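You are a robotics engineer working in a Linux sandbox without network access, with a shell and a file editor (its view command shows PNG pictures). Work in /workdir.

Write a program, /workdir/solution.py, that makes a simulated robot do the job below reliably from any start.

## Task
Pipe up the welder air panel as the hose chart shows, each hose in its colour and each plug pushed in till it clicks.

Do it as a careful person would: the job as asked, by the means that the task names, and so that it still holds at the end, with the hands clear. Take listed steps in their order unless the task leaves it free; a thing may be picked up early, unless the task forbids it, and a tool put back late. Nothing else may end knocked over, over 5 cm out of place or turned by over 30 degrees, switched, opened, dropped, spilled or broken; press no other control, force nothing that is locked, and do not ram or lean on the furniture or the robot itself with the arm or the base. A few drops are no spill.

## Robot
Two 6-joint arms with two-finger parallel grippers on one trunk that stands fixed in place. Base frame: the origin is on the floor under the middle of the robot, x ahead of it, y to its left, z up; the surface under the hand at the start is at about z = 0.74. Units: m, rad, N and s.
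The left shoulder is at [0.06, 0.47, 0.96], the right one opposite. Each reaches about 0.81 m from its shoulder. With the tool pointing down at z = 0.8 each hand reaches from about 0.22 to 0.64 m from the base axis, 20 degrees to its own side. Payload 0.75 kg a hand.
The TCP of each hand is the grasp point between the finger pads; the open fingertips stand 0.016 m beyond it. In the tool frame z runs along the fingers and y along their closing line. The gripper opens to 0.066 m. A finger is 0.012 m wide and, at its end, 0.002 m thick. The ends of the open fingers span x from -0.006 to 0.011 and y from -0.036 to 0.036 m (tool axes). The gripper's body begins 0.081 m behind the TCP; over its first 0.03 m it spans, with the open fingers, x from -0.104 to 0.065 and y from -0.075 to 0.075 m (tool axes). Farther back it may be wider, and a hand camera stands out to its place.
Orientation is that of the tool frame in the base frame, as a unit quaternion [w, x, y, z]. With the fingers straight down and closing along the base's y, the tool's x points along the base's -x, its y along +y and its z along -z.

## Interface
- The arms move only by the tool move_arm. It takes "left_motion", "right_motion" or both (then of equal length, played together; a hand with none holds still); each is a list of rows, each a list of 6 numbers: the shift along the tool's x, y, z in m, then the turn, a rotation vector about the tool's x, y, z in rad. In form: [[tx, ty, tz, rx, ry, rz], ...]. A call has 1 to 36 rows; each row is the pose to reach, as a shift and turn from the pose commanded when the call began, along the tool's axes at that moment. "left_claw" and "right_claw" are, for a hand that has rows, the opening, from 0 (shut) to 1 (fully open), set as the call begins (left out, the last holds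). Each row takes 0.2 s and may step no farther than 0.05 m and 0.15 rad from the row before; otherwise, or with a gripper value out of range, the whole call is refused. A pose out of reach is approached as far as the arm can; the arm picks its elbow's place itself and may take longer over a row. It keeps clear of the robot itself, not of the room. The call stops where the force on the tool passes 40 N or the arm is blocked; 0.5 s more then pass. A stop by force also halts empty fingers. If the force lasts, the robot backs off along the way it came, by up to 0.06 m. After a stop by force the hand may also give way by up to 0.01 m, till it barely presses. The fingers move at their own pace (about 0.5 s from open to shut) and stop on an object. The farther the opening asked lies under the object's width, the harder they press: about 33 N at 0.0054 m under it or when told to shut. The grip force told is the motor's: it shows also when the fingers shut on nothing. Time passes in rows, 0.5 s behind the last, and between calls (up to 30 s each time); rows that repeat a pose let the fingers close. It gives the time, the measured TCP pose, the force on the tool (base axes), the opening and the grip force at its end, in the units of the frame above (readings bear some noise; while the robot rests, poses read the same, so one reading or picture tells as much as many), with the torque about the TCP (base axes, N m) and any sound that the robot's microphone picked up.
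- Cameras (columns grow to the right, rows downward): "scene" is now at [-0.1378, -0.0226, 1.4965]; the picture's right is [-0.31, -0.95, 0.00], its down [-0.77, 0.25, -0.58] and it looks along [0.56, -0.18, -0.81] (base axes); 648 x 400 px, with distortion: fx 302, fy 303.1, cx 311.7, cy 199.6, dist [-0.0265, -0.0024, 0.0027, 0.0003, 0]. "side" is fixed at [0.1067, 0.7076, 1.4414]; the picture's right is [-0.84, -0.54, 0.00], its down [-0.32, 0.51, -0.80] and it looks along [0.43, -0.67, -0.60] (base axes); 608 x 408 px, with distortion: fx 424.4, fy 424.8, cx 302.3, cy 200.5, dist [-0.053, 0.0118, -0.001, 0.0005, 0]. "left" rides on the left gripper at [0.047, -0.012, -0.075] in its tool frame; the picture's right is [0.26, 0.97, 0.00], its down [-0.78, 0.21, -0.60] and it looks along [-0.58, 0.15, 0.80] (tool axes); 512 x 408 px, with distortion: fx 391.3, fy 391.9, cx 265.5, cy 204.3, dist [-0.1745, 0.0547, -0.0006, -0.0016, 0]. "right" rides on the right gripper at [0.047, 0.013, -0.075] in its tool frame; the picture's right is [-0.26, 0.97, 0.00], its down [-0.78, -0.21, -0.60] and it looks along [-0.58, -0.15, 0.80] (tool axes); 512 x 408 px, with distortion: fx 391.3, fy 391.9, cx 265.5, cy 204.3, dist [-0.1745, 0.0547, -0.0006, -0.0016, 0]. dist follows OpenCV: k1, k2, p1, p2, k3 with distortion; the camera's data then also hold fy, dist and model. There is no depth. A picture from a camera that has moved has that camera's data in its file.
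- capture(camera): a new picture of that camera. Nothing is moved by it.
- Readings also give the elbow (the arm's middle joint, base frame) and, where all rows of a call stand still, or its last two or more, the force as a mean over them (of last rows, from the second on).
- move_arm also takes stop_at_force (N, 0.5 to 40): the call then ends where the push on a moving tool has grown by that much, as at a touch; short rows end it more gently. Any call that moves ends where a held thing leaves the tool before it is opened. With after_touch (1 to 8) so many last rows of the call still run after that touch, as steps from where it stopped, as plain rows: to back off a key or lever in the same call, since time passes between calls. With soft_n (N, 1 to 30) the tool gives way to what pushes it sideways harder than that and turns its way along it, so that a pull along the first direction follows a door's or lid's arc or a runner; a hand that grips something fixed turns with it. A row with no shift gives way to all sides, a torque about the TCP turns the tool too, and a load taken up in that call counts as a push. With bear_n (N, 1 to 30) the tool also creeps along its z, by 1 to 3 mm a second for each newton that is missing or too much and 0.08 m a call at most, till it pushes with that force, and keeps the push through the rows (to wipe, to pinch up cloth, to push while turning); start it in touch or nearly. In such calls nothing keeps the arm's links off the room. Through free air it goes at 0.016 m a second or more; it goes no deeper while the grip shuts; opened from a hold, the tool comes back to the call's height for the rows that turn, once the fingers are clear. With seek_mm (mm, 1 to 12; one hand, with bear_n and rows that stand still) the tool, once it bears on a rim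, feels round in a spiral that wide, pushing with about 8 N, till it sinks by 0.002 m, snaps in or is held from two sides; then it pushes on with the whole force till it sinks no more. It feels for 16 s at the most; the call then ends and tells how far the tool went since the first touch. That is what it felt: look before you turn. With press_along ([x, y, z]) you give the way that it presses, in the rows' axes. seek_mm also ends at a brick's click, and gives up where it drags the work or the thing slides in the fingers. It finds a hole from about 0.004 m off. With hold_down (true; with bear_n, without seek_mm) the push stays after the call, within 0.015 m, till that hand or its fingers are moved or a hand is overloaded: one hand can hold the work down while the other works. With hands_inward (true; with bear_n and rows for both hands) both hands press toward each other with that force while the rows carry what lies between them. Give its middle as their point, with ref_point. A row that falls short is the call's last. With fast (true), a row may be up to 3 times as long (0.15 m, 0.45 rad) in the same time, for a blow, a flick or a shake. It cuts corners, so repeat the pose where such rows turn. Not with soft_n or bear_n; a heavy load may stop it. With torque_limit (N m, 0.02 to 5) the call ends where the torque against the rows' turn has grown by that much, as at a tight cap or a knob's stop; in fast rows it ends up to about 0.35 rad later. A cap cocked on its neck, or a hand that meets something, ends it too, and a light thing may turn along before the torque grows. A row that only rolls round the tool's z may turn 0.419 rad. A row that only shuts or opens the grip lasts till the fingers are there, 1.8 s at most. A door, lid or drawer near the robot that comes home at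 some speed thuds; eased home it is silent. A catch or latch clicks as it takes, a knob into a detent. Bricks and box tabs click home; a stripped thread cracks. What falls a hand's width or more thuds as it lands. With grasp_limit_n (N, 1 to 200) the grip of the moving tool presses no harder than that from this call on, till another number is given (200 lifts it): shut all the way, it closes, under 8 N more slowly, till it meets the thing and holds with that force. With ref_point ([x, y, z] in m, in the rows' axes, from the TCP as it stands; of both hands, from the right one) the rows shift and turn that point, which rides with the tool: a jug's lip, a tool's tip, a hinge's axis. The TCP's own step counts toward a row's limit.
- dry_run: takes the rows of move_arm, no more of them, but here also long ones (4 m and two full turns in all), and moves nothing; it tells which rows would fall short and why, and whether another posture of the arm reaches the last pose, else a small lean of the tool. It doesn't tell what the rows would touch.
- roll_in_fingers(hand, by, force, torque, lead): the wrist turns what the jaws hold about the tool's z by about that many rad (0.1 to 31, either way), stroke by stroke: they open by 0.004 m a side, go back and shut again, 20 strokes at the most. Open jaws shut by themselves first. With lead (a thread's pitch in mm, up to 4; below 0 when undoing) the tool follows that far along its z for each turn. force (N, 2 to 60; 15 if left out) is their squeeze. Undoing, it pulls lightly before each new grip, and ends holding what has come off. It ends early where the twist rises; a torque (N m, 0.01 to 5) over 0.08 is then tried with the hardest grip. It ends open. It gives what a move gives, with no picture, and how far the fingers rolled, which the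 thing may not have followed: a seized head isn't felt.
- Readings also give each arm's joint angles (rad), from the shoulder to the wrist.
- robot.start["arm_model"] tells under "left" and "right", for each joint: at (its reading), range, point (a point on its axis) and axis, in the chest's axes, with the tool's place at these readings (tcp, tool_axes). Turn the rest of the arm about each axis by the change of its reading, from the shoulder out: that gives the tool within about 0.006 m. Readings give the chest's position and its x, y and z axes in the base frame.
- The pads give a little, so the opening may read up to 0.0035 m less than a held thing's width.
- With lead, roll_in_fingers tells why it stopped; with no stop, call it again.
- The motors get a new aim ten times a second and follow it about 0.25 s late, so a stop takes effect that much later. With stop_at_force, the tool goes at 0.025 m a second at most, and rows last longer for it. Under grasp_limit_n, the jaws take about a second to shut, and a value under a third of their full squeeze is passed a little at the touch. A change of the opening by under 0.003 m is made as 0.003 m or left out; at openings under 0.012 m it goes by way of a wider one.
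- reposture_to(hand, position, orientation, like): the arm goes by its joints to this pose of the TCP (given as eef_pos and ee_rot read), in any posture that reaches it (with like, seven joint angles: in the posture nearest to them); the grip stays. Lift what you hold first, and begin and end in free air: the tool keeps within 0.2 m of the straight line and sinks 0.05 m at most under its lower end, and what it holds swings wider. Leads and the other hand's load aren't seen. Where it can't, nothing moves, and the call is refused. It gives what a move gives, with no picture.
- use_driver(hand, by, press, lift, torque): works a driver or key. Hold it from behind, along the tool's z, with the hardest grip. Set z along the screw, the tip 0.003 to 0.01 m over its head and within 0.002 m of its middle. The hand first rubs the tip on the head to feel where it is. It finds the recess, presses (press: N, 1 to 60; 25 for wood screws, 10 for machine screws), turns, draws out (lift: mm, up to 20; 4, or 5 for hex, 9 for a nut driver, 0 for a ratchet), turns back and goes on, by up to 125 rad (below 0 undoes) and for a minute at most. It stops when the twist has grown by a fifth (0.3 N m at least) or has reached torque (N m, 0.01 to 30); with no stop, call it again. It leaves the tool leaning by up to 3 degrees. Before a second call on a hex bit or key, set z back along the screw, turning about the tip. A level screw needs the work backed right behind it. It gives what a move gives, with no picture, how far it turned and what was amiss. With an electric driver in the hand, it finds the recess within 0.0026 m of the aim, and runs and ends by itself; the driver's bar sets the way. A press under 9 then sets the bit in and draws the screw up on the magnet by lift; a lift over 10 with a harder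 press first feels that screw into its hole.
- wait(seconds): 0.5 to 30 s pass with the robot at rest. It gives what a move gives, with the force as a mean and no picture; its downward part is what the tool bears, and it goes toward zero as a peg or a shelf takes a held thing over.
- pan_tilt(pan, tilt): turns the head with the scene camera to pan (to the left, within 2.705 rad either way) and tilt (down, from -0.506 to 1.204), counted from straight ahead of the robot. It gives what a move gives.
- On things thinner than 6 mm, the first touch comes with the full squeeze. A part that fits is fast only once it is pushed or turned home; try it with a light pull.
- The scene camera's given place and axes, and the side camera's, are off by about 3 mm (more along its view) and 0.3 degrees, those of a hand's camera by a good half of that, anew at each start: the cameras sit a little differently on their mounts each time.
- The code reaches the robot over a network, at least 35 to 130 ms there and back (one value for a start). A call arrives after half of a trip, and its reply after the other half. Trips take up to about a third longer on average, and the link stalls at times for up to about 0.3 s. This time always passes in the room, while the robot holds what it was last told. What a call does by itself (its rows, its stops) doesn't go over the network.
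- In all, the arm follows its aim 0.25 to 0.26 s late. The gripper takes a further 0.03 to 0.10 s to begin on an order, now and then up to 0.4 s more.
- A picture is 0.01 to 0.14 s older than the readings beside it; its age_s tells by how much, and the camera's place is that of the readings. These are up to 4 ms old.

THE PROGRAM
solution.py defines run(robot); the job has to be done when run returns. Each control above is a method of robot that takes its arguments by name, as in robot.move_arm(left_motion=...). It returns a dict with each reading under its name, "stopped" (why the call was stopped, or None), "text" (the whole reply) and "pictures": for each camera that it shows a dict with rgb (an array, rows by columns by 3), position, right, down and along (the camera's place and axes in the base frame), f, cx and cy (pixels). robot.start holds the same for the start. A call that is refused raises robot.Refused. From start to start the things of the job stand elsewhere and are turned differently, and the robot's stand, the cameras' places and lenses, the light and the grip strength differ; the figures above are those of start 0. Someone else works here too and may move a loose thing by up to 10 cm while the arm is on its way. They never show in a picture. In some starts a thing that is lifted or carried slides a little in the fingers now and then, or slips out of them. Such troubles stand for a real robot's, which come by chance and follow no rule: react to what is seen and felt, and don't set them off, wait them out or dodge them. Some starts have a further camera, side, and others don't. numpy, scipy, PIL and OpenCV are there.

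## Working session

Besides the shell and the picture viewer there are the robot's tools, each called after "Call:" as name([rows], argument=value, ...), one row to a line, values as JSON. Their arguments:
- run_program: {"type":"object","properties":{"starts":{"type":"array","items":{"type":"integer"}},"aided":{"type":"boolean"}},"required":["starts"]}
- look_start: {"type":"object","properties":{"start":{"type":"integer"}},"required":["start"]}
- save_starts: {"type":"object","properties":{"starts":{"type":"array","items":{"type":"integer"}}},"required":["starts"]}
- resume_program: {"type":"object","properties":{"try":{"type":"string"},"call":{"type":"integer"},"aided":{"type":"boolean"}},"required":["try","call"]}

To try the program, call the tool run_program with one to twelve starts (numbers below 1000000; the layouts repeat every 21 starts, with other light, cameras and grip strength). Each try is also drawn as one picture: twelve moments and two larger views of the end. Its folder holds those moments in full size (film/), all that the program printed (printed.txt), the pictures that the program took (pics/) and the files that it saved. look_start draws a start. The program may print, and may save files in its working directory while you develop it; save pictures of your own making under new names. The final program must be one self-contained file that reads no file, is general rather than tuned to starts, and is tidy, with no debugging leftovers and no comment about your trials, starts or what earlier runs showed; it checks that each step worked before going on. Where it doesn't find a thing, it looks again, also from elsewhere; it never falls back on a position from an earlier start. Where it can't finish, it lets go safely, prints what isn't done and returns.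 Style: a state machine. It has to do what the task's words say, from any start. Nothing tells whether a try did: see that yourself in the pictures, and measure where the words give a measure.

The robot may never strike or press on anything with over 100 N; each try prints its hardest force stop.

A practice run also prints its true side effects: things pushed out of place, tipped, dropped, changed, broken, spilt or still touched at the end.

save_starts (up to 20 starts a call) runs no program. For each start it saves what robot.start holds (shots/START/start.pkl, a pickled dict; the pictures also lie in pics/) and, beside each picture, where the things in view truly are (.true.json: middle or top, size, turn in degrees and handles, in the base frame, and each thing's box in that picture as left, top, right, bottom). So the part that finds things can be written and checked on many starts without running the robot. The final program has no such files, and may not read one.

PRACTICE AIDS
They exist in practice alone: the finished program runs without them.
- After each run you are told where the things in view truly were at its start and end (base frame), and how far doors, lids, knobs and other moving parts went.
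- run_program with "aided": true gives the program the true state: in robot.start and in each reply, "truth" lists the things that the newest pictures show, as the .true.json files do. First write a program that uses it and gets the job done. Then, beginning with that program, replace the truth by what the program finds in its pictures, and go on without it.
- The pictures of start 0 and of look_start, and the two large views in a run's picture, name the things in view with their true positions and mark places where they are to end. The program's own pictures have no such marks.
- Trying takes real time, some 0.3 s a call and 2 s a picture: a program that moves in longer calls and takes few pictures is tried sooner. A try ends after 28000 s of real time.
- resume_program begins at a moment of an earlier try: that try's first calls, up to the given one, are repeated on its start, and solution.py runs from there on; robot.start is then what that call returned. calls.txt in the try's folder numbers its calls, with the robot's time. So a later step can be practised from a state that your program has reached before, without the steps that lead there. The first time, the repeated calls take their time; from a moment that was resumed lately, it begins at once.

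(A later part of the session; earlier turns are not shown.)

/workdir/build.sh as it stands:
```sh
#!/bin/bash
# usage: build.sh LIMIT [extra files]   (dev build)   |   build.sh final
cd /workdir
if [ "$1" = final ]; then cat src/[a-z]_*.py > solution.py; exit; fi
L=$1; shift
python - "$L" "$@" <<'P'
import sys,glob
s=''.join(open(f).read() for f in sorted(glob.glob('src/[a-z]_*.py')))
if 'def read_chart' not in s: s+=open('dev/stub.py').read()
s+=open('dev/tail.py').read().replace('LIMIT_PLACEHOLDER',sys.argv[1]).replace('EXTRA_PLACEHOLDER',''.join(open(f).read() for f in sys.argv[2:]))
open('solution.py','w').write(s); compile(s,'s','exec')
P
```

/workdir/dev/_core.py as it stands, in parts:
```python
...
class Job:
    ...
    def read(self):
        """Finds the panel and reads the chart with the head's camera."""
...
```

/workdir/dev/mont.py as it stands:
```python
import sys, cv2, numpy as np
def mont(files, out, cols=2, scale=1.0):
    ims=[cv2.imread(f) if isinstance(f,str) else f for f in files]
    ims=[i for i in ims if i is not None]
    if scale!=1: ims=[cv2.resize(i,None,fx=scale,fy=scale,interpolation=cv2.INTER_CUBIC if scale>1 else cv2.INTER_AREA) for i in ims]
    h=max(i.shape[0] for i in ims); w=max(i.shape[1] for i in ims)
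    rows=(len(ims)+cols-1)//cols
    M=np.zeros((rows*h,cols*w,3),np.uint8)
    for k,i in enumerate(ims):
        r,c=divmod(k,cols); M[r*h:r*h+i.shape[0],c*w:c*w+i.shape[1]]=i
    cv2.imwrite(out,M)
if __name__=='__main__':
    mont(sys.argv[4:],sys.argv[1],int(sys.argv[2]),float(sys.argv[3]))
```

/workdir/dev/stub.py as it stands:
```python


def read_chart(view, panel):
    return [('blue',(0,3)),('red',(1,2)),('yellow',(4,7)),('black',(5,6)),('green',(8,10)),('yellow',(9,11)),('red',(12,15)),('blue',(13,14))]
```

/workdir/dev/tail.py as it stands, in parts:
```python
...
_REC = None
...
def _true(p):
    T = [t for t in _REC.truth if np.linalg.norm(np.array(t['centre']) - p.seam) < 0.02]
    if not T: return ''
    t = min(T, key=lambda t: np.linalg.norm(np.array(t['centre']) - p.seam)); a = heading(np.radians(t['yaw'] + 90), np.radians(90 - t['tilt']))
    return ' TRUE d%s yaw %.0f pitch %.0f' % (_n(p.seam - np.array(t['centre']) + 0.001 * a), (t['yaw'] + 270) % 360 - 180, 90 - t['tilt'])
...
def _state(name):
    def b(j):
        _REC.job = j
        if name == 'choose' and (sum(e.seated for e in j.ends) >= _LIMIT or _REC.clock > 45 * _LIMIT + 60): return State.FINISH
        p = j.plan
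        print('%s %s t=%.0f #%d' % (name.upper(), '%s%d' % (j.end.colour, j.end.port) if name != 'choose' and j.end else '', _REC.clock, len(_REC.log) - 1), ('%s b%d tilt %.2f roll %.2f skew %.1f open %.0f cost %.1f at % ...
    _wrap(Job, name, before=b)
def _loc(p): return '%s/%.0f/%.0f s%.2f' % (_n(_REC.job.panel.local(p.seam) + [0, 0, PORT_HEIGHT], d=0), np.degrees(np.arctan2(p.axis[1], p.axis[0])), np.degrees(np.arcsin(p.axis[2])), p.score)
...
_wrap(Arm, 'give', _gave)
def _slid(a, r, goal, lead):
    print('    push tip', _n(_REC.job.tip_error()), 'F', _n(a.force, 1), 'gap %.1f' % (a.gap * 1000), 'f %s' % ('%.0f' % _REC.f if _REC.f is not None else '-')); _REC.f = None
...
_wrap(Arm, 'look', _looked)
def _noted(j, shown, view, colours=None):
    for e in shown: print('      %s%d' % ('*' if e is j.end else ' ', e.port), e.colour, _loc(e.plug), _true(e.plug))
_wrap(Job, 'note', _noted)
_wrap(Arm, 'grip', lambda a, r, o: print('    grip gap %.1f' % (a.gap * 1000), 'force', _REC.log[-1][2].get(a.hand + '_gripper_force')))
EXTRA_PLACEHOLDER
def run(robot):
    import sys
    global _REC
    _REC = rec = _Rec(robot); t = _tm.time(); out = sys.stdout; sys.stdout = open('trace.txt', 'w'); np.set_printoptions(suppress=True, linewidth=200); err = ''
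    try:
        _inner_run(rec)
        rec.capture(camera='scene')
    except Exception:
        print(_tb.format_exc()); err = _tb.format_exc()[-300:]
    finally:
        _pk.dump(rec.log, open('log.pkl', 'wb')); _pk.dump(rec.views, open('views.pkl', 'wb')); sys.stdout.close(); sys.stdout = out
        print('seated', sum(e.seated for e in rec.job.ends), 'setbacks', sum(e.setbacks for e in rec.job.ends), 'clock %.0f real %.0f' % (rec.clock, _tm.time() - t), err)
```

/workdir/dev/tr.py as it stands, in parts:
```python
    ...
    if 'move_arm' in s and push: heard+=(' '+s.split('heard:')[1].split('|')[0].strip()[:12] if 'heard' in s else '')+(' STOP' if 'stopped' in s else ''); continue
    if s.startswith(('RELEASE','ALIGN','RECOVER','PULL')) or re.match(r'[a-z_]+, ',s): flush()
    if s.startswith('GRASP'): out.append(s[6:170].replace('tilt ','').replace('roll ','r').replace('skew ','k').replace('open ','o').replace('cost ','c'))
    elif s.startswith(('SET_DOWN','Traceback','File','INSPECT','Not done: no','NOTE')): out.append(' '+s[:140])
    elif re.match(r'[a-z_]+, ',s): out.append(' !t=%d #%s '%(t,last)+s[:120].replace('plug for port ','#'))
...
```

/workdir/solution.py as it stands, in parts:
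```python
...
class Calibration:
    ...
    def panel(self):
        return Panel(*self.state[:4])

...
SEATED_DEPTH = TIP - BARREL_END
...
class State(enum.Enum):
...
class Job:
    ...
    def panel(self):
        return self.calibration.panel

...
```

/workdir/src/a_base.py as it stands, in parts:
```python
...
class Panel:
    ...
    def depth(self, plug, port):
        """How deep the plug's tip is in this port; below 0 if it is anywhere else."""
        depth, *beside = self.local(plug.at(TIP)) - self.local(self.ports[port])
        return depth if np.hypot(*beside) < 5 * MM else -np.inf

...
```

```bash
cd /workdir && cat dev/lib.py dev/cr.py dev/k9.py; nproc; ls runs
```

```text
import sys,glob,pickle,time,json
sys.path.insert(0,'/workdir/dev')
import importlib.util
open('/workdir/dev/_core.py','w').write(''.join(open(f).read() for f in sorted(glob.glob('/workdir/src/[a-z]_*.py'))))
from _core import *
from mont import mont
np.set_printoptions(precision=4,suppress=True,linewidth=170)
def loadlog(d): return pickle.load(open(('/workdir/runs/'+d if '/' not in d else d)+'/log.pkl','rb'))
def pic(entry,c=None):
    ps=entry[2]['pictures']; c=c or list(ps)[0]; p=dict(ps[c])
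    p['rgb']=cv2.imdecode(np.frombuffer(p['rgb'],np.uint8),1); return p
class Fake:
    def __init__(s,start): s.start=start
def bgr(view): return np.ascontiguousarray((view.rgb[...,::-1]*255).astype(np.uint8))
def draw(im,view,plug,k=1,text=None):
    pts,_,c=outline(plug,view.eye); pts=place(pose(upright(plug.axis),plug.seam),pts)
    for u,cc in zip(view.project(pts),c): cv2.circle(im,tuple(np.round(((u+.5)*k-.5)*8).astype(int)),8,(255,0,255) if cc else (255,255,0),-1,cv2.LINE_AA,3)
    cv2.putText(im,text or '%.2f'%plug.score,tuple((view.project(plug.seam)*k+[15,0]).astype(int)),0,0.5,(0,0,255),1)
def tplugs(truth):
    out=[]
    for t in truth:
        if 'plug' in t['name']:
            a=heading(np.radians(t['yaw']+90),np.radians(90-t['tilt'])); out.append(Plug(t['name'].split()[0],np.array(t['centre'])-0.001*a,a))
    return out
def views(run):
    V=pickle.load(open('/workdir/runs/%s/views.pkl'%run,'rb'))
    class D(dict):
        def __getitem__(s,i):
            import copy; v=copy.copy(dict.__getitem__(s,i)); v.rgb=v.rgb.astype(np.float32)/255; v.smooth=cv2.GaussianBlur(v.rgb,(0,0),0.6); v.open=v.open.astype(np.float32); v.maps={}; return v
    return D(V)
def crop(view,centre,half=(70,95),k=3):
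    c=np.round(centre).astype(int); im=(np.clip(view.rgb[...,::-1]*1.3,0,1)**0.75*255).astype(np.uint8)
    im=cv2.copyMakeBorder(im,200,200,200,200,0)[c[1]+200-half[1]:c[1]+200+half[1],c[0]+200-half[0]:c[0]+200+half[0]]
    im=cv2.resize(im,None,fx=k,fy=k,interpolation=cv2.INTER_CUBIC); o=c-np.array(half)
    def dot(us,col,r=8):
        for u in np.reshape(us,(-1,2)): cv2.circle(im,tuple(np.round(((u-o+.5)*k-.5)*8).astype(int).tolist()),r,col,-1,cv2.LINE_AA,3)
    return im,dot

def overlay(v,p,half=(60,85),k=3,text=''):
    im,dot=crop(v,v.project(p.at(-0.004)),half,k); pts,_,cc=outline(p,v.eye); u=v.project(place(pose(upright(p.axis),p.seam),pts)); vis=v.visible(u)
    dot(u[vis&cc],(255,0,255),10); dot(u[vis&~cc],(255,255,0),10); dot(u[~vis],(0,0,255),6); cv2.putText(im,text,(3,16),0,0.55,(0,255,255),2); return im

def views(run):
    return pickle.load(open('/workdir/runs/%s/views.pkl'%run,'rb'))
_LOGS={}
def getview(run,i,hide=True):
    if run not in _LOGS: _LOGS[run]=(loadlog(run),views(run))
    L,V=_LOGS[run]; d=V[i]; v=View(pic(L[i])); v.frame,v.tool,v.rings=d['frame'],d['tool'],[]; panel=Panel(*d['panel'])
    for side in (-1,1): v.hide(place(v.tool,(FINGER+[0,d['gap']/2,0])*[1,side,1]),4)
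    if hide:
        for c,p in d['seated']:
            for corners in panel.seated(c,p).hulls(): v.hide(corners,1)
    return v,panel,d
def noted(run,colour=None):
    import re
    out=[]; i=None
    for l in open('/workdir/runs/%s/trace.txt'%run):
        m=re.match(r'\s+#(\d+) look',l)
        if m: i=int(m.group(1))
        m=re.match(r'\s+(\*?)(\d+) (\w+) \[(\S+) (\S+) (\S+)\]/(\S+)/(\S+) s(\S+)',l)
        if m and colour in (None,m.group(3)): out.append((i,m.group(3),np.array([float(m.group(k)) for k in (4,5,6)]),float(m.group(7)),float(m.group(8)),float(m.group(9))))
    return out
def asplug(panel,c,loc,yaw,pitch): return Plug(c,place(panel.frame,loc*MM-[0,0,PORT_HEIGHT]),heading(np.radians(yaw),np.radians(pitch)))
from lib import *
# usage: cr.py cols run:idx ...   crops around the fingertips
ims=[]
for a in sys.argv[2:]:
    run,i=a.split(':'); L=loadlog(run); im=pic(L[int(i)])['rgb'][...,::-1]
    im=(np.clip(im/255*1.25,0,1)**0.8*255).astype(np.uint8); cv2.putText(im,a,(5,22),0,0.6,(0,255,255),2); ims.append(cv2.resize(im,(512,408)))
c=int(sys.argv[1])
while len(ims)%c: ims.append(ims[0]*0)
cv2.imwrite('/workdir/pics/a.png',np.vstack([np.hstack(ims[k:k+c]) for k in range(0,len(ims),c)]))
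from lib import *
from k5 import qpose
def steps(run,h):
    L=loadlog(run); st=L[0][2]; ch=Chain(st['arm_model'][h],st['chest position'],1 if h=='left' else -1); aim=qpose(st,h); out={}
    for i,(n,kw,r) in enumerate(L):
        if n=='reposture_to' and kw['hand']==h:
            w,x,y,z=kw['orientation']; aim=pose(Rotation.from_quat([x,y,z,w]).as_matrix(),kw['position'])
        elif n=='move_arm' and h+'_motion' in kw:
            s=kw[h+'_motion'][-1]; aim=aim@pose(turn(s[3:]),s[:3])
            if 'now the measured' in r['text']: aim=qpose(r,h)
        else: continue
        b=np.sign(r[h+'_joint angles'][5])
        out[i]=dict(aim=aim,read=qpose(r,h),qa=ch.inverse(aim,b),q=np.array(r[h+'_joint angles'])[Chain.USED],qi=ch.inverse(qpose(r,h),b),t=r['clock'],F=r[h+'_ft_force'],n=len(kw.get(h+'_motion',[])),text=r['text'],ch=ch)
    return out
if __name__=='__main__':
    S=steps(sys.argv[1],sys.argv[2]); p=None; f=lambda v,d=0:' '.join('%5.*f'%(d,x*1e3) for x in v)
    for i in range(int(sys.argv[3]),int(sys.argv[4])):
        if i not in S: continue
        s=S[i]
        if p: print(i,s['n'],'%.1f'%(s['t']-p['t']),'daim',f(s['qa']-p['qa']),'| dq',f(s['q']-p['q']),'| lag',f(s['qa']-s['q']),'| xyz',f((s['read']-s['aim'])[:3,3],1))
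        else: print(s['q'])
        p=s
2
002_start0
003_start0
003_start1
003_start5
004_start1
004_start13
005_start0
005_start1
005_start13
005_start5
006_start0
006_start1
006_start13
006_start5
007_start1
008_start0
008_start1
008_start13
008_start2
008_start5
008_start7
```

```bash
cd /workdir && python - <<'P'
s=open('dev/tail.py').read()
s=s.replace("""        if name == 'choose' and (sum(e.seated for e in j.ends) >= _LIMIT or _REC.clock > 45 * _LIMIT + 60): return State.FINISH
""","""        if name == 'choose' and (_LIMIT < 16 and sum(e.seated for e in j.ends) >= _LIMIT or _REC.clock > 65 * _LIMIT + 60): return State.FINISH
""")
s=s.replace("""'' if j.end.partner.seated else ' land %s' % _loc(j.route.landing))) if name == 'grasp'""","""(' leash %.0f' % (p.leash * 1000) if p.leash else '') + ('' if j.route is None else ' land %s over %.0f' % (_loc(j.route.landing), 1000 * np.linalg.norm(j.route.detour))))) if name == 'grasp'""")
s=s.replace("def _slid(a, r, goal, lead):","def _slid(a, r, goal, lead, pulse=False):")
s=s.replace("""def _noted(j, shown, view, colours=None):
    for e in shown: print('      %s%d' % ('*' if e is j.end else ' ', e.port), e.colour, _loc(e.plug), _true(e.plug))""","""def _noted(j, r, view, colours=None):
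    for e in j.ends:
        if e.view is view: print('      %s%d' % ('*' if e is j.end else ' ', e.port), e.colour, _loc(e.plug), 'SEATED' if e.seated else '', _true(e.plug))""")
s=s.replace("EXTRA_PLACEHOLDER","""_fip = find_in_port
def find_in_port(view, colour, panel, port):
    p = _fip(view, colour, panel, port)
    print('      NOTE port %d %s' % (port, colour), 'none' if p is None else 'depth %.1f s%.2f' % (1000 * (panel.depth(p, port) - SEATED_DEPTH), p.score))
    return p
EXTRA_PLACEHOLDER""")
s=s.replace("print('seated', sum","print('NOT' if not all(e.seated for e in rec.job.ends) else 'ALL', 'seated', sum")
open('dev/tail.py','w').write(s)
s=open('dev/tr.py').read()
s=s.replace("'RELEASE','ALIGN','RECOVER','PULL'","'RELEASE','ALIGN','RECOVER','PULL','SET_DOWN'")
s=s.replace("elif s.startswith(('SET_DOWN','Traceback','File','INSPECT','Not done: no','NOTE')): out.append(' '+s[:140])","""elif s.startswith('NOTE'): out[-1]+=' ['+s[10:].replace('depth ','')+']'
    elif s.startswith(('SET_DOWN','Traceback','File','INSPECT','Not done: no')) or 'Error' in s: out.append(' '+s[:140])""")
s=s.replace("s[6:170]","s[6:200]")
open('dev/tr.py','w').write(s)
P
./build.sh 3 && wc solution.py && python -m pyflakes solution.py 2>/dev/null | head
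```

```text
 1757 11273 87610 solution.py
```

Call:
run_program(starts=[22,34,26])

```text
start 22: the program ran to its end; ended at 139 s after 99 calls; force stops 0; side effects: none; picture: runs/009_start22/film.png
truly, at the start (base frame, m): blue air hose middle [0.313, 0.268, 0.744]; blue hose plug middle [0.426, 0.26, 0.748], turned -106.0 degrees; blue hose plug middle [0.413, 0.214, 0.748], turned -106.0 degrees; red air hose middle [0.357, 0.376, 0.744]; red hose plug middle [0.463, 0.418, 0.748], turned -81.0 degrees; red hose plug middle [0.47, 0.37, 0.748], turned -81.0 degrees; yellow air hose middle [0.354, 0.138, 0.744]; yellow hose plug middle [0.464, 0.163, 0.748], turned -90.0 degrees; yellow hose plug middle [0.464, 0.115, 0.748], turned -90.0 degrees; black air hose middle [0.312, -0.058, 0.744]; black hose plug middle [0.419, -0.021, 0.748], turned -83.0 degrees; black hose plug middle [0.425, -0.068, 0.748], turned -83.0 degrees; green air hose middle [0.346, 0.037, 0.744]; green hose plug middle [0.453, 0.074, 0.748], turned -83.0 degrees; green hose plug middle [0.458, 0.027, 0.748], turned -83.0 degrees; yellow air hose middle [0.296, -0.276, 0.744]
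truly, at the end (base frame, m): blue air hose middle [0.313, 0.268, 0.744]; blue hose plug middle [0.426, 0.26, 0.748], turned -106.0 degrees; blue hose plug middle [0.413, 0.214, 0.748], turned -106.0 degrees; red air hose middle [0.357, 0.376, 0.744]; red hose plug middle [0.463, 0.418, 0.748], turned -81.0 degrees; red hose plug middle [0.47, 0.37, 0.748], turned -81.0 degrees; yellow air hose middle [0.354, 0.138, 0.744]; yellow hose plug middle [0.464, 0.163, 0.748], turned -90.0 degrees; yellow hose plug middle [0.464, 0.115, 0.748], turned -90.0 degrees; black air hose middle [0.325, -0.051, 0.744]; black hose plug middle [0.435, -0.016, 0.748], turned -85.0 degrees; black hose plug middle [0.436, -0.068, 0.748], turned -84.0 degrees; green air hose middle [0.402, -0.11, 0.763]; green hose plug middle [0.421, 0.019, 0.749], turned -24.0 degrees; green hose plug middle [0.538, -0.117, 0.79], turned -89.0 degrees; yellow air hose middle [0.348, -0.246, 0.744]
NOT seated 3 setbacks 0 clock 139 real 625

start 34: the program ran to its end; ended at 122 s after 93 calls; force stops 0; side effects: none; picture: runs/009_start34/film.png
truly, at the start (base frame, m): blue air hose middle [0.374, 0.169, 0.744]; blue hose plug middle [0.487, 0.175, 0.748], turned -99.0 degrees; blue hose plug middle [0.48, 0.128, 0.748], turned -99.0 degrees; red air hose middle [0.344, 0.274, 0.744]; red hose plug middle [0.452, 0.309, 0.748], turned -85.0 degrees; red hose plug middle [0.457, 0.261, 0.748], turned -85.0 degrees; yellow air hose middle [0.348, 0.043, 0.744]; yellow hose plug middle [0.457, 0.072, 0.748], turned -87.0 degrees; yellow hose plug middle [0.46, 0.025, 0.748], turned -87.0 degrees; black air hose middle [0.394, -0.144, 0.744]; black hose plug middle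 [0.507, -0.129, 0.748], turned -95.0 degrees; black hose plug middle [0.503, -0.177, 0.748], turned -95.0 degrees; green air hose middle [0.288, -0.055, 0.744]; green hose plug middle [0.394, -0.015, 0.748], turned -82.0 degrees; green hose plug middle [0.401, -0.063, 0.748], turned -82.0 degrees; yellow air hose middle [0.328, -0.372, 0.744]
truly, at the end (base frame, m): blue air hose middle [0.374, 0.169, 0.744]; blue hose plug middle [0.487, 0.175, 0.748], turned -99.0 degrees; blue hose plug middle [0.48, 0.128, 0.748], turned -99.0 degrees; red air hose middle [0.429, 0.18, 0.774]; red hose plug middle [0.537, 0.209, 0.79], turned -90.0 degrees; red hose plug middle [0.539, 0.155, 0.79], turned -90.0 degrees; yellow air hose middle [0.348, 0.043, 0.744]; yellow hose plug middle [0.457, 0.072, 0.748], turned -87.0 degrees; yellow hose plug middle [0.46, 0.025, 0.748], turned -87.0 degrees; black air hose middle [0.394, -0.144, 0.744]; black hose plug middle [0.507, -0.129, 0.748], turned -95.0 degrees; black hose plug middle [0.503, -0.177, 0.748], turned -95.0 degrees; green air hose middle [0.288, -0.055, 0.744]; green hose plug middle [0.394, -0.015, 0.748], turned -82.0 degrees; green hose plug middle [0.401, -0.063, 0.748], turned -82.0 degrees; yellow air hose middle [0.328, -0.373, 0.744]
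NOT seated 3 setbacks 0 clock 122 real 577

start 26: the program ran to its end; ended at 110 s after 94 calls; force stops 1, the hardest at 40 N; side effects: air hose blue is still touched; picture: runs/009_start26/film.png
truly, at the start (base frame, m): blue air hose middle [0.304, 0.158, 0.744]; blue hose plug middle [0.415, 0.183, 0.748], turned -90.0 degrees; blue hose plug middle [0.415, 0.135, 0.748], turned -90.0 degrees; red air hose middle [0.314, 0.238, 0.744]; red hose plug middle [0.422, 0.275, 0.748], turned -84.0 degrees; red hose plug middle [0.427, 0.227, 0.748], turned -84.0 degrees; yellow air hose middle [0.287, 0.011, 0.744]; yellow hose plug middle [0.388, 0.061, 0.748], turned -76.0 degrees; yellow hose plug middle [0.399, 0.014, 0.748], turned -76.0 degrees; black air hose middle [0.318, -0.149, 0.744]; black hose plug middle [0.43, -0.134, 0.748], turned -95.0 degrees; black hose plug middle [0.426, -0.181, 0.748], turned -95.0 degrees; green air hose middle [0.398, -0.092, 0.744]; green hose plug middle [0.509, -0.067, 0.748], turned -89.0 degrees; green hose plug middle [0.509, -0.115, 0.748], turned -89.0 degrees; yellow air hose middle [0.381, -0.385, 0.748]
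truly, at the end (base frame, m): blue air hose middle [0.46, 0.188, 0.848]; blue hose plug middle [0.538, 0.251, 0.791], turned -89.0 degrees; blue hose plug middle [0.539, 0.113, 0.791], turned -92.0 degrees; red air hose middle [0.413, 0.168, 0.758]; red hose plug middle [0.48, 0.27, 0.748], turned -51.0 degrees; red hose plug middle [0.538, 0.155, 0.79], turned -90.0 degrees; yellow air hose middle [0.287, 0.011, 0.744]; yellow hose plug middle [0.388, 0.061, 0.748], turned -76.0 degrees; yellow hose plug middle [0.399, 0.014, 0.748], turned -76.0 degrees; black air hose middle [0.318, -0.149, 0.744]; black hose plug middle [0.43, -0.134, 0.748], turned -95.0 degrees; black hose plug middle [0.426, -0.181, 0.748], turned -95.0 degrees; green air hose middle [0.398, -0.092, 0.744]; green hose plug middle [0.509, -0.067, 0.748], turned -89.0 degrees; green hose plug middle [0.509, -0.115, 0.748], turned -89.0 degrees; yellow air hose middle [0.381, -0.385, 0.748]
NOT seated 3 setbacks 0 clock 110 real 556
```

```bash
cd /workdir && for s in 22 34 26; do echo == $s; python dev/tr.py 009_start$s; done; sed -n 1,200p runs/009_start26/trace.txt | cut -c1-220 | tail -75
```

```text
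== 22

red15 t=33 #21 r b1 0.55 r-0.06 k0.0 o27 c1.5 at [-103 -167 7]/3/1 s0.91 land [-30 -306 8]/-0/0 s0.00 over 75 g14.9 {-0.6,0.3>16.0 f29/14 snap}
red12 t=77 #53 r b1 0.55 r-0.12 k0.4 o37 c8.0 at [-114 -177 8]/62/-6 s0.86 g14.5 {0.5,-0.1>17.0 f38/12 snap}
green10 t=113 #78 r b1 0.65 r0.00 k0.0 o27 c0.2 at [-90 27 7]/6/1 s0.86 land [-30 -47 8]/8/0 s0.00 over 50 g14.5 {0.6,-0.8>16.6 f29/11 snap}
== 34

red2 t=27 #20 l b1 0.65 r0.00 k0.0 o27 c0.4 at [-93 362 7]/5/1 s0.90 land [-30 325 8]/8/0 s0.00 over 50 g14.6 {0.1,0.1>17.9 f48/12 snap}
red1 t=59 #45 l b1 0.55 r0.00 k0.0 o27 c0.1 at [-75 378 6]/38/1 s0.91 g14.6 {-1.3,0.3>15.7 f22/12 snap}
blue13 t=92 #70 r b1 0.55 r0.06 k0.0 o27 c1.8 at [-114 -334 7]/30/1 s0.91 land [-30 -350 8]/-17/0 s0.00 over 25 g14.9 {0.9,-0.3>16.6 f38/14 snap}
== 26

blue3 t=29 #20 l b1 0.55 r0.00 k0.0 o27 c0.0 at [-134 236 7]/0/1 s0.91 land [-31 283 8]/9/0 s0.00 over 0 g14.7 {-1.2,0.2>16.2 f29/15 snap}
blue0 t=56 #45 l b1 0.65 r0.00 k0.0 o27 c0.4 at [-60 324 7]/36/0 s0.92 g14.7 {0.8,0.2>17.3 f29/11 snap}
red2 t=85 #70 l b1 0.65 r0.00 k0.0 o27 c0.2 at [-123 326 9]/4/2 s0.61 land [-30 300 8]/0/0 s0.00 over 75 g14.7 {0.3,0.4>15.4 f29/18 snap} <#93   stopped in row 3 (left hand): the force on the tool passed its limit at 40 N (the re>
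 !t=108 #78 finish, red #3: the move was stopped: stopped in row 3 (left hand): the force on the tool passed its limit 
INSERT blue0 t=67 #56 
    push tip [1.7 -0.4 -0.6] F [-8.0 4.4 3.6] gap 14.7 f 0
    push tip [4.4 0.3 -0.5] F [-7.5 3.7 3.3] gap 14.7 f 0
    push tip [7.0 0.1 -0.4] F [-11.3 7.2 5.1] gap 14.7 f 0
PUSH blue0 t=70 #59 
    push tip [14.4 0.1 -0.4] F [6.3 -2.4 2.1] gap 14.7 f 22
    #61 move_arm  heard: snap
    push tip [17.3 0.3 -0.3] F [12.5 -3.8 -0.9] gap 14.7 f 29
RELEASE blue0 t=73 #61 
    move l [524 255 800] err [0.1 0.1 0.1] F [2 -1 -3] gap 14.7 q [0.57 0.57 1.82 -1.00 0.47 1.47]
    grip gap 24.8 force 0.1
    move l [489 251 870] err [0.2 0.7 -1.3] F [8 -5 -4] gap 24.8 q [0.63 0.35 1.92 -0.83 0.57 1.33]
CHOOSE  t=76 #64 
FIND red2 t=76 #64 
    move l [366 213 885] err [-0.8 0.6 -2.6] F [-7 6 -2] gap 65.5 q [0.68 0.27 1.82 0.08 1.04 0.69]
  #66 look rings [1, 2] 
       1 red [-129 375 8]/7/-1 s0.88  
      *2 red [-125 331 8]/16/-0 s0.57  
    move l [334 227 921] err [0.2 -1.0 -0.6] F [8 -6 -1] gap 65.5 q [0.71 0.12 1.90 0.09 1.11 1.14]
  #68 look rings [] 
       1 red [-129 376 7]/7/-1 s0.89  
      *2 red [-123 328 8]/8/-0 s0.63  
CHOOSE  t=81 #68 
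APPROACH red2 t=81 #68 
    move l [388 226 791] err [-0.8 -2.4 2.0] F [1 -1 3] gap 38.5 q [0.88 0.42 2.17 -1.21 0.55 2.16]
  #70 look rings [1] 
       1 red [-128 376 7]/6/-0 s0.82  
      *2 red [-123 326 9]/4/2 s0.61  
GRASP red2 t=85 #70 l b1 tilt 0.65 roll 0.00 skew 0.0 open 27 cost 0.2 at [-123 326 9]/4/2 s0.61 land [-30 300 8]/0/0 s0.00 over 75
    move l [412 228 759] err [0.6 -0.6 -0.1] F [-5 4 5] gap 26.5 q [0.81 0.54 2.14 -1.51 0.49 2.35]
    grip gap 14.7 force 33.0
CARRY red2 t=89 #72 
    move l [481 152 806] err [-1.1 -0.7 0.5] F [-7 5 4] gap 14.7 q [0.80 0.60 1.72 -0.89 0.55 1.59]
  #74 look rings [4] held [0.4 -2.1 -1.7] pitch 1.9 yaw -0.1 s 0.72 tip [-29.4 -7.9 4.5]
ALIGN red2 t=92 #74 roll 0.00
    move l [491 157 803] err [-1.0 -0.4 -0.8] F [-9 6 4] gap 14.7 q [0.78 0.62 1.72 -0.98 0.53 1.68]
    push tip [-12.5 -1.6 2.0] F [-7.8 5.5 3.6] gap 14.7 f -
    push tip [-9.1 -1.6 1.5] F [-8.1 6.6 3.6] gap 14.7 f -
  #78 look rings [4] held [0.4 -2.0 -1.8] pitch 1.9 yaw -0.2 s 0.84 tip [-9.0 -1.6 1.5]
    push tip [-6.8 -0.3 0.6] F [-8.4 5.0 4.2] gap 14.7 f -
    push tip [-2.8 -0.9 0.2] F [-7.9 5.8 3.6] gap 14.7 f -
    push tip [-0.9 0.3 0.4] F [-7.3 4.7 2.9] gap 14.7 f -
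INSERT red2 t=98 #81 
    push tip [1.6 -0.2 0.1] F [-8.2 5.7 3.1] gap 14.7 f 0
    push tip [3.7 -0.0 -0.1] F [-11.6 7.5 5.3] gap 14.7 f 0
    push tip [4.3 0.1 -0.4] F [-13.3 8.3 7.9] gap 14.7 f 0
    push tip [5.9 0.1 -0.6] F [-18.3 9.8 7.5] gap 14.7 f 3
    push tip [7.8 0.5 -0.3] F [-14.6 6.9 5.7] gap 14.7 f 6
PUSH red2 t=102 #86 
    push tip [12.2 0.2 -0.4] F [-7.2 -0.9 5.8] gap 14.7 f 22
    #88 move_arm  heard: snap
    push tip [15.4 -0.0 -0.3] F [1.2 -4.0 3.6] gap 14.7 f 29
RELEASE red2 t=105 #88 
    move l [524 160 799] err [-0.1 0.1 0.1] F [-0 2 0] gap 14.7 q [0.72 0.68 1.62 -0.94 0.52 1.57]
    grip gap 23.8 force 0.1
    move l [486 159 870] err [-0.1 5.0 -14.8] F [11 -6 -13] gap 24.0 q [0.78 0.49 1.72 -0.79 0.63 1.46]
FINISH red2 t=108 #91 
Not done: the red plug for port 2 is not plugged in.
Not done: the red plug for port 13 is not plugged in.
Not done: the red plug for port 16 is not plugged in.
Not done: the blue plug for port 14 is not plugged in.
Not done: the blue plug for port 15 is not plugged in.
Not done: the yellow plug for port 5 is not plugged in.
Not done: the yellow plug for port 8 is not plugged in.
Not done: the yellow plug for port 10 is not plugged in.
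Not done: the yellow plug for port 12 is not plugged in.
Not done: the green plug for port 9 is not plugged in.
Not done: the green plug for port 11 is not plugged in.
Not done: the black plug for port 6 is not plugged in.
Not done: the black plug for port 7 is not plugged in.
    grip gap 28.0 force 0.4
    #93 move_arm  stopped in row 3 (left hand): the force on the tool passed its limit at 40 N (the readings are from after the stop); the commanded pose is now the measured one
    move l [449 164 883] err [9.6 11.1 -40.9] F [6 0 -9] gap 27.2 q [0.81 0.47 1.79 -0.76 0.66 1.49]
finish, red plug for port 3: the move was stopped: stopped in row 3 (left hand): the force on the tool passed its limit at 40 N (the readings are from after the stop); the commanded pose is now the measured one
    #94 capture scene 
```

View /workdir/runs/009_start26/film.png

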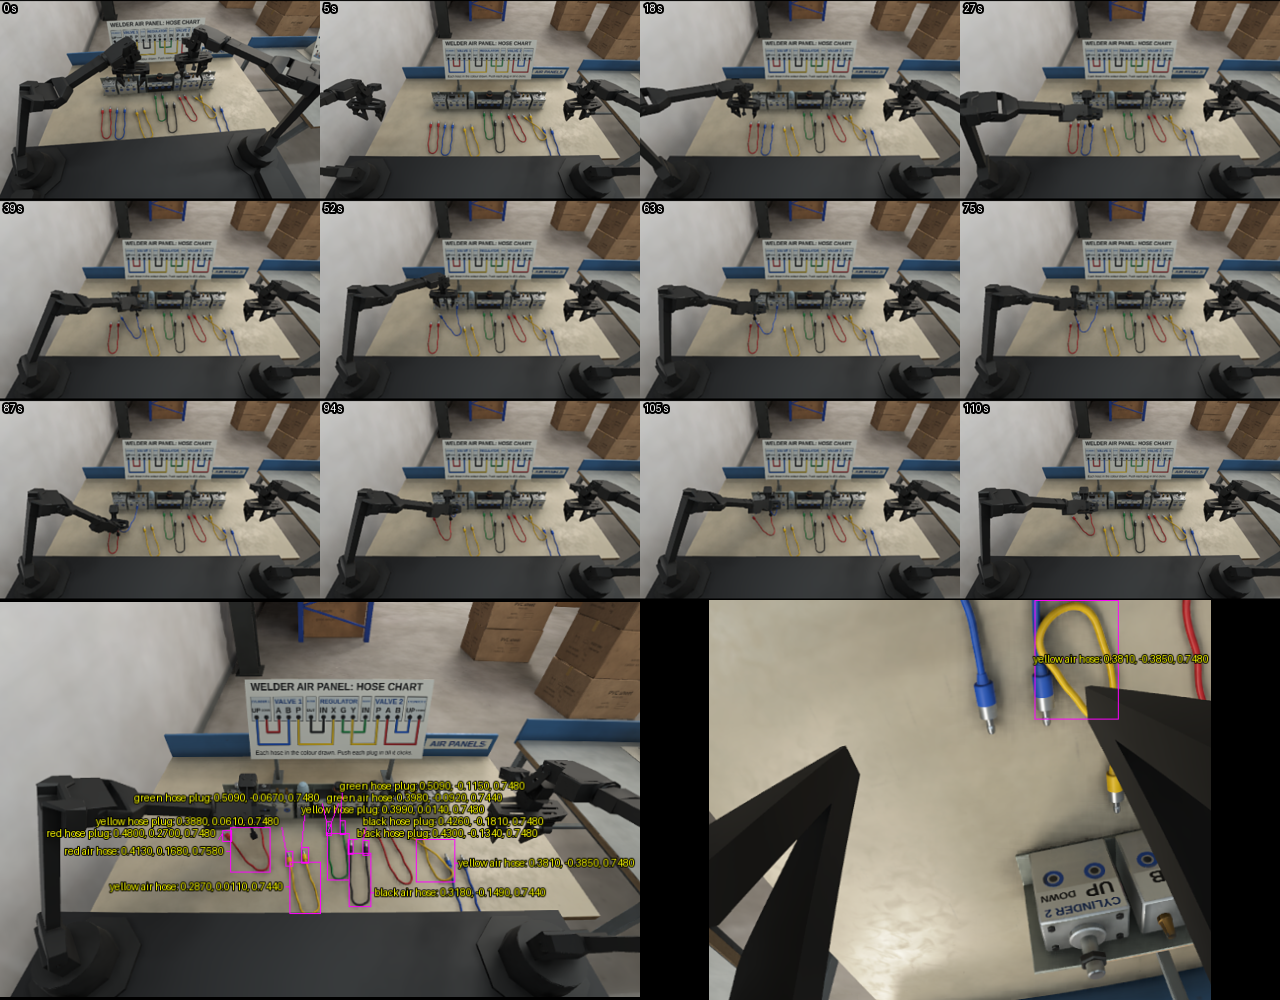

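```bash
cd /workdir/dev && python cr.py 3 009_start26:66 009_start26:70 009_start26:74 009_start26:78 009_start26:94 009_start26:68; ls ../runs/009_start26/film; python - <<'P'
import cv2,glob,numpy as np
fs=sorted(glob.glob('/workdir/runs/009_start26/film/*'))
print([(f.split('/')[-1],cv2.imread(f).shape) for f in fs])
P
```

```text
00_0s.png
01_5s.png
02_18s.png
03_27s.png
04_39s.png
05_52s.png
06_63s.png
07_75s.png
08_87s.png
09_94s.png
10_105s.png
11_110s.png
[('00_0s.png', (400, 640, 3)), ('01_5s.png', (400, 640, 3)), ('02_18s.png', (400, 640, 3)), ('03_27s.png', (400, 640, 3)), ('04_39s.png', (400, 640, 3)), ('05_52s.png', (400, 640, 3)), ('06_63s.png', (400, 640, 3)), ('07_75s.png', (400, 640, 3)), ('08_87s.png', (400, 640, 3)), ('09_94s.png', (400, 640, 3)), ('10_105s.png', (400, 640, 3)), ('11_110s.png', (400, 640, 3))]
```

View /workdir/pics/a.png

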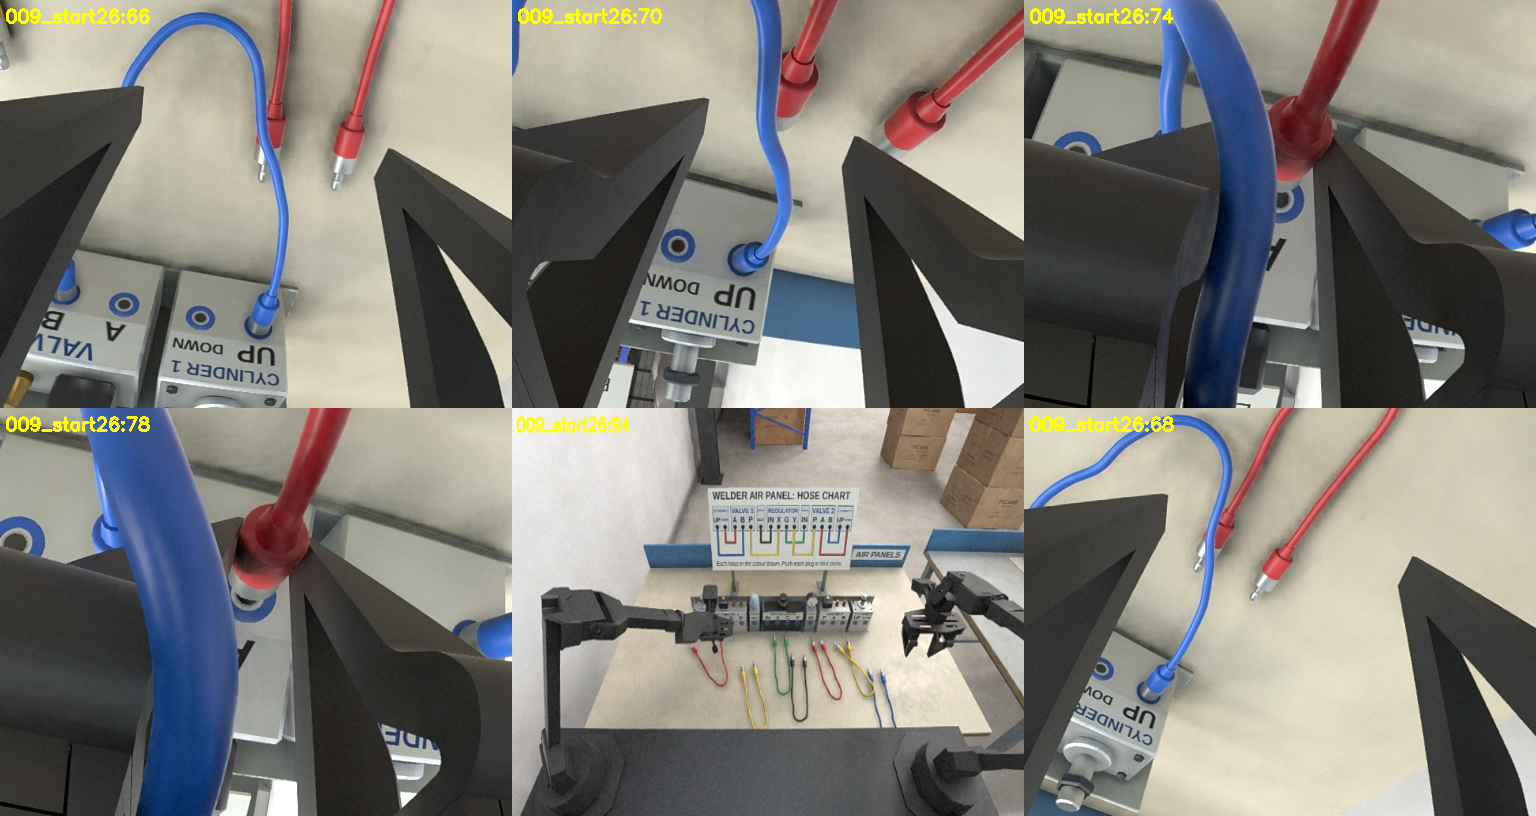

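```bash
cd /workdir && for s in 22 34; do grep -A9 '^PUSH' runs/009_start$s/trace.txt | grep -E 'PUSH|push|heard|move l|move r' | cut -c1-130; done; ./build.sh 16
```

```text
PUSH red15 t=51 #36 
    push tip [15.2 0.2 -0.4] F [6.3 3.3 3.4] gap 14.9 f 22
    #38 move_arm  heard: snap
    push tip [16.0 0.5 -0.1] F [11.7 3.6 0.1] gap 14.9 f 29
    move r [522 -355 799] err [-0.1 -0.1 0.1] F [3 -0 -3] gap 14.9 q [0.42 0.50 1.95 -1.08 0.43 1.26]
    move r [488 -348 870] err [-0.9 0.3 -0.2] F [8 3 -5] gap 23.8 q [0.47 0.26 2.04 -0.86 0.54 1.05]
PUSH red12 t=97 #68 
    push tip [11.9 0.7 -1.3] F [-2.5 2.2 5.3] gap 14.5 f 22
    push tip [13.0 0.7 -1.7] F [3.1 4.6 3.1] gap 14.5 f 29
    #71 move_arm  heard: snap
    push tip [17.0 0.7 -1.3] F [10.7 6.1 -2.1] gap 14.5 f 38
    move r [522 -218 800] err [0.0 -0.1 0.0] F [5 4 -1] gap 14.5 q [0.67 0.64 1.65 -0.80 0.60 1.25]
    move r [487 -214 870] err [-0.4 1.0 -1.7] F [7 6 -4] gap 24.4 q [0.73 0.44 1.73 -0.70 0.71 1.18]
PUSH green10 t=129 #92 
    push tip [13.9 0.6 -0.9] F [5.9 5.5 4.6] gap 14.5 f 22
    #94 move_arm  heard: snap
    push tip [16.6 0.2 -0.6] F [13.6 10.1 0.4] gap 14.5 f 29
    move r [521 -125 800] err [0.2 -0.2 0.1] F [2 1 1] gap 14.5 q [0.80 0.74 1.46 -0.80 0.58 1.35]
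    move r [484 -125 870] err [-1.2 0.4 -2.1] F [6 8 -4] gap 24.4 q [0.85 0.54 1.57 -0.72 0.69 1.30]
PUSH red2 t=42 #34 
    push tip [13.0 -0.1 -0.1] F [6.3 -6.0 3.8] gap 14.6 f 22
    push tip [14.0 0.0 -0.2] F [9.2 -7.0 1.9] gap 14.6 f 29
    push tip [16.5 -0.1 0.4] F [9.7 -5.3 1.8] gap 14.6 f 38
    #38 move_arm  heard: snap
    push tip [17.9 -0.1 0.4] F [16.3 -9.3 -0.9] gap 14.6 f 48
    move l [530 155 801] err [-0.0 -0.1 -0.0] F [3 -2 -6] gap 14.6 q [0.72 0.70 1.57 -0.89 0.54 1.45]
    move l [494 156 870] err [-0.3 -0.8 -1.4] F [9 -7 -4] gap 23.8 q [0.78 0.49 1.67 -0.78 0.65 1.37]
PUSH red1 t=74 #59 
    #60 move_arm  heard: snap
    push tip [15.7 0.0 -1.2] F [9.3 -4.8 2.5] gap 14.6 f 22
    move l [528 209 800] err [-0.0 -0.1 -0.0] F [2 -2 -1] gap 14.6 q [0.61 0.62 1.68 -0.66 0.49 1.16]
    move l [495 210 870] err [-0.7 1.3 -1.5] F [8 -5 -4] gap 23.8 q [0.65 0.41 1.78 -0.57 0.59 1.09]
    move l [300 470 970] err [0.2 -0.1 -2.3] F [7 -2 -1] gap 23.8 q [-0.01 -0.34 2.24 0.02 1.25 0.00]
PUSH blue13 t=112 #85 
    push tip [13.1 0.0 -0.1] F [-4.4 -0.2 3.6] gap 14.9 f 22
    push tip [15.1 0.2 0.2] F [6.2 2.9 -0.5] gap 14.9 f 29
    #88 move_arm  heard: snap
    push tip [16.6 0.4 1.1] F [8.6 2.0 -2.0] gap 14.9 f 38
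    move r [528 -352 802] err [0.0 0.1 0.0] F [5 1 -3] gap 14.9 q [0.42 0.50 1.94 -1.14 0.47 1.30]
    move r [493 -345 870] err [0.6 1.2 0.9] F [9 3 -4] gap 23.9 q [0.48 0.28 2.03 -0.93 0.57 1.11]
```

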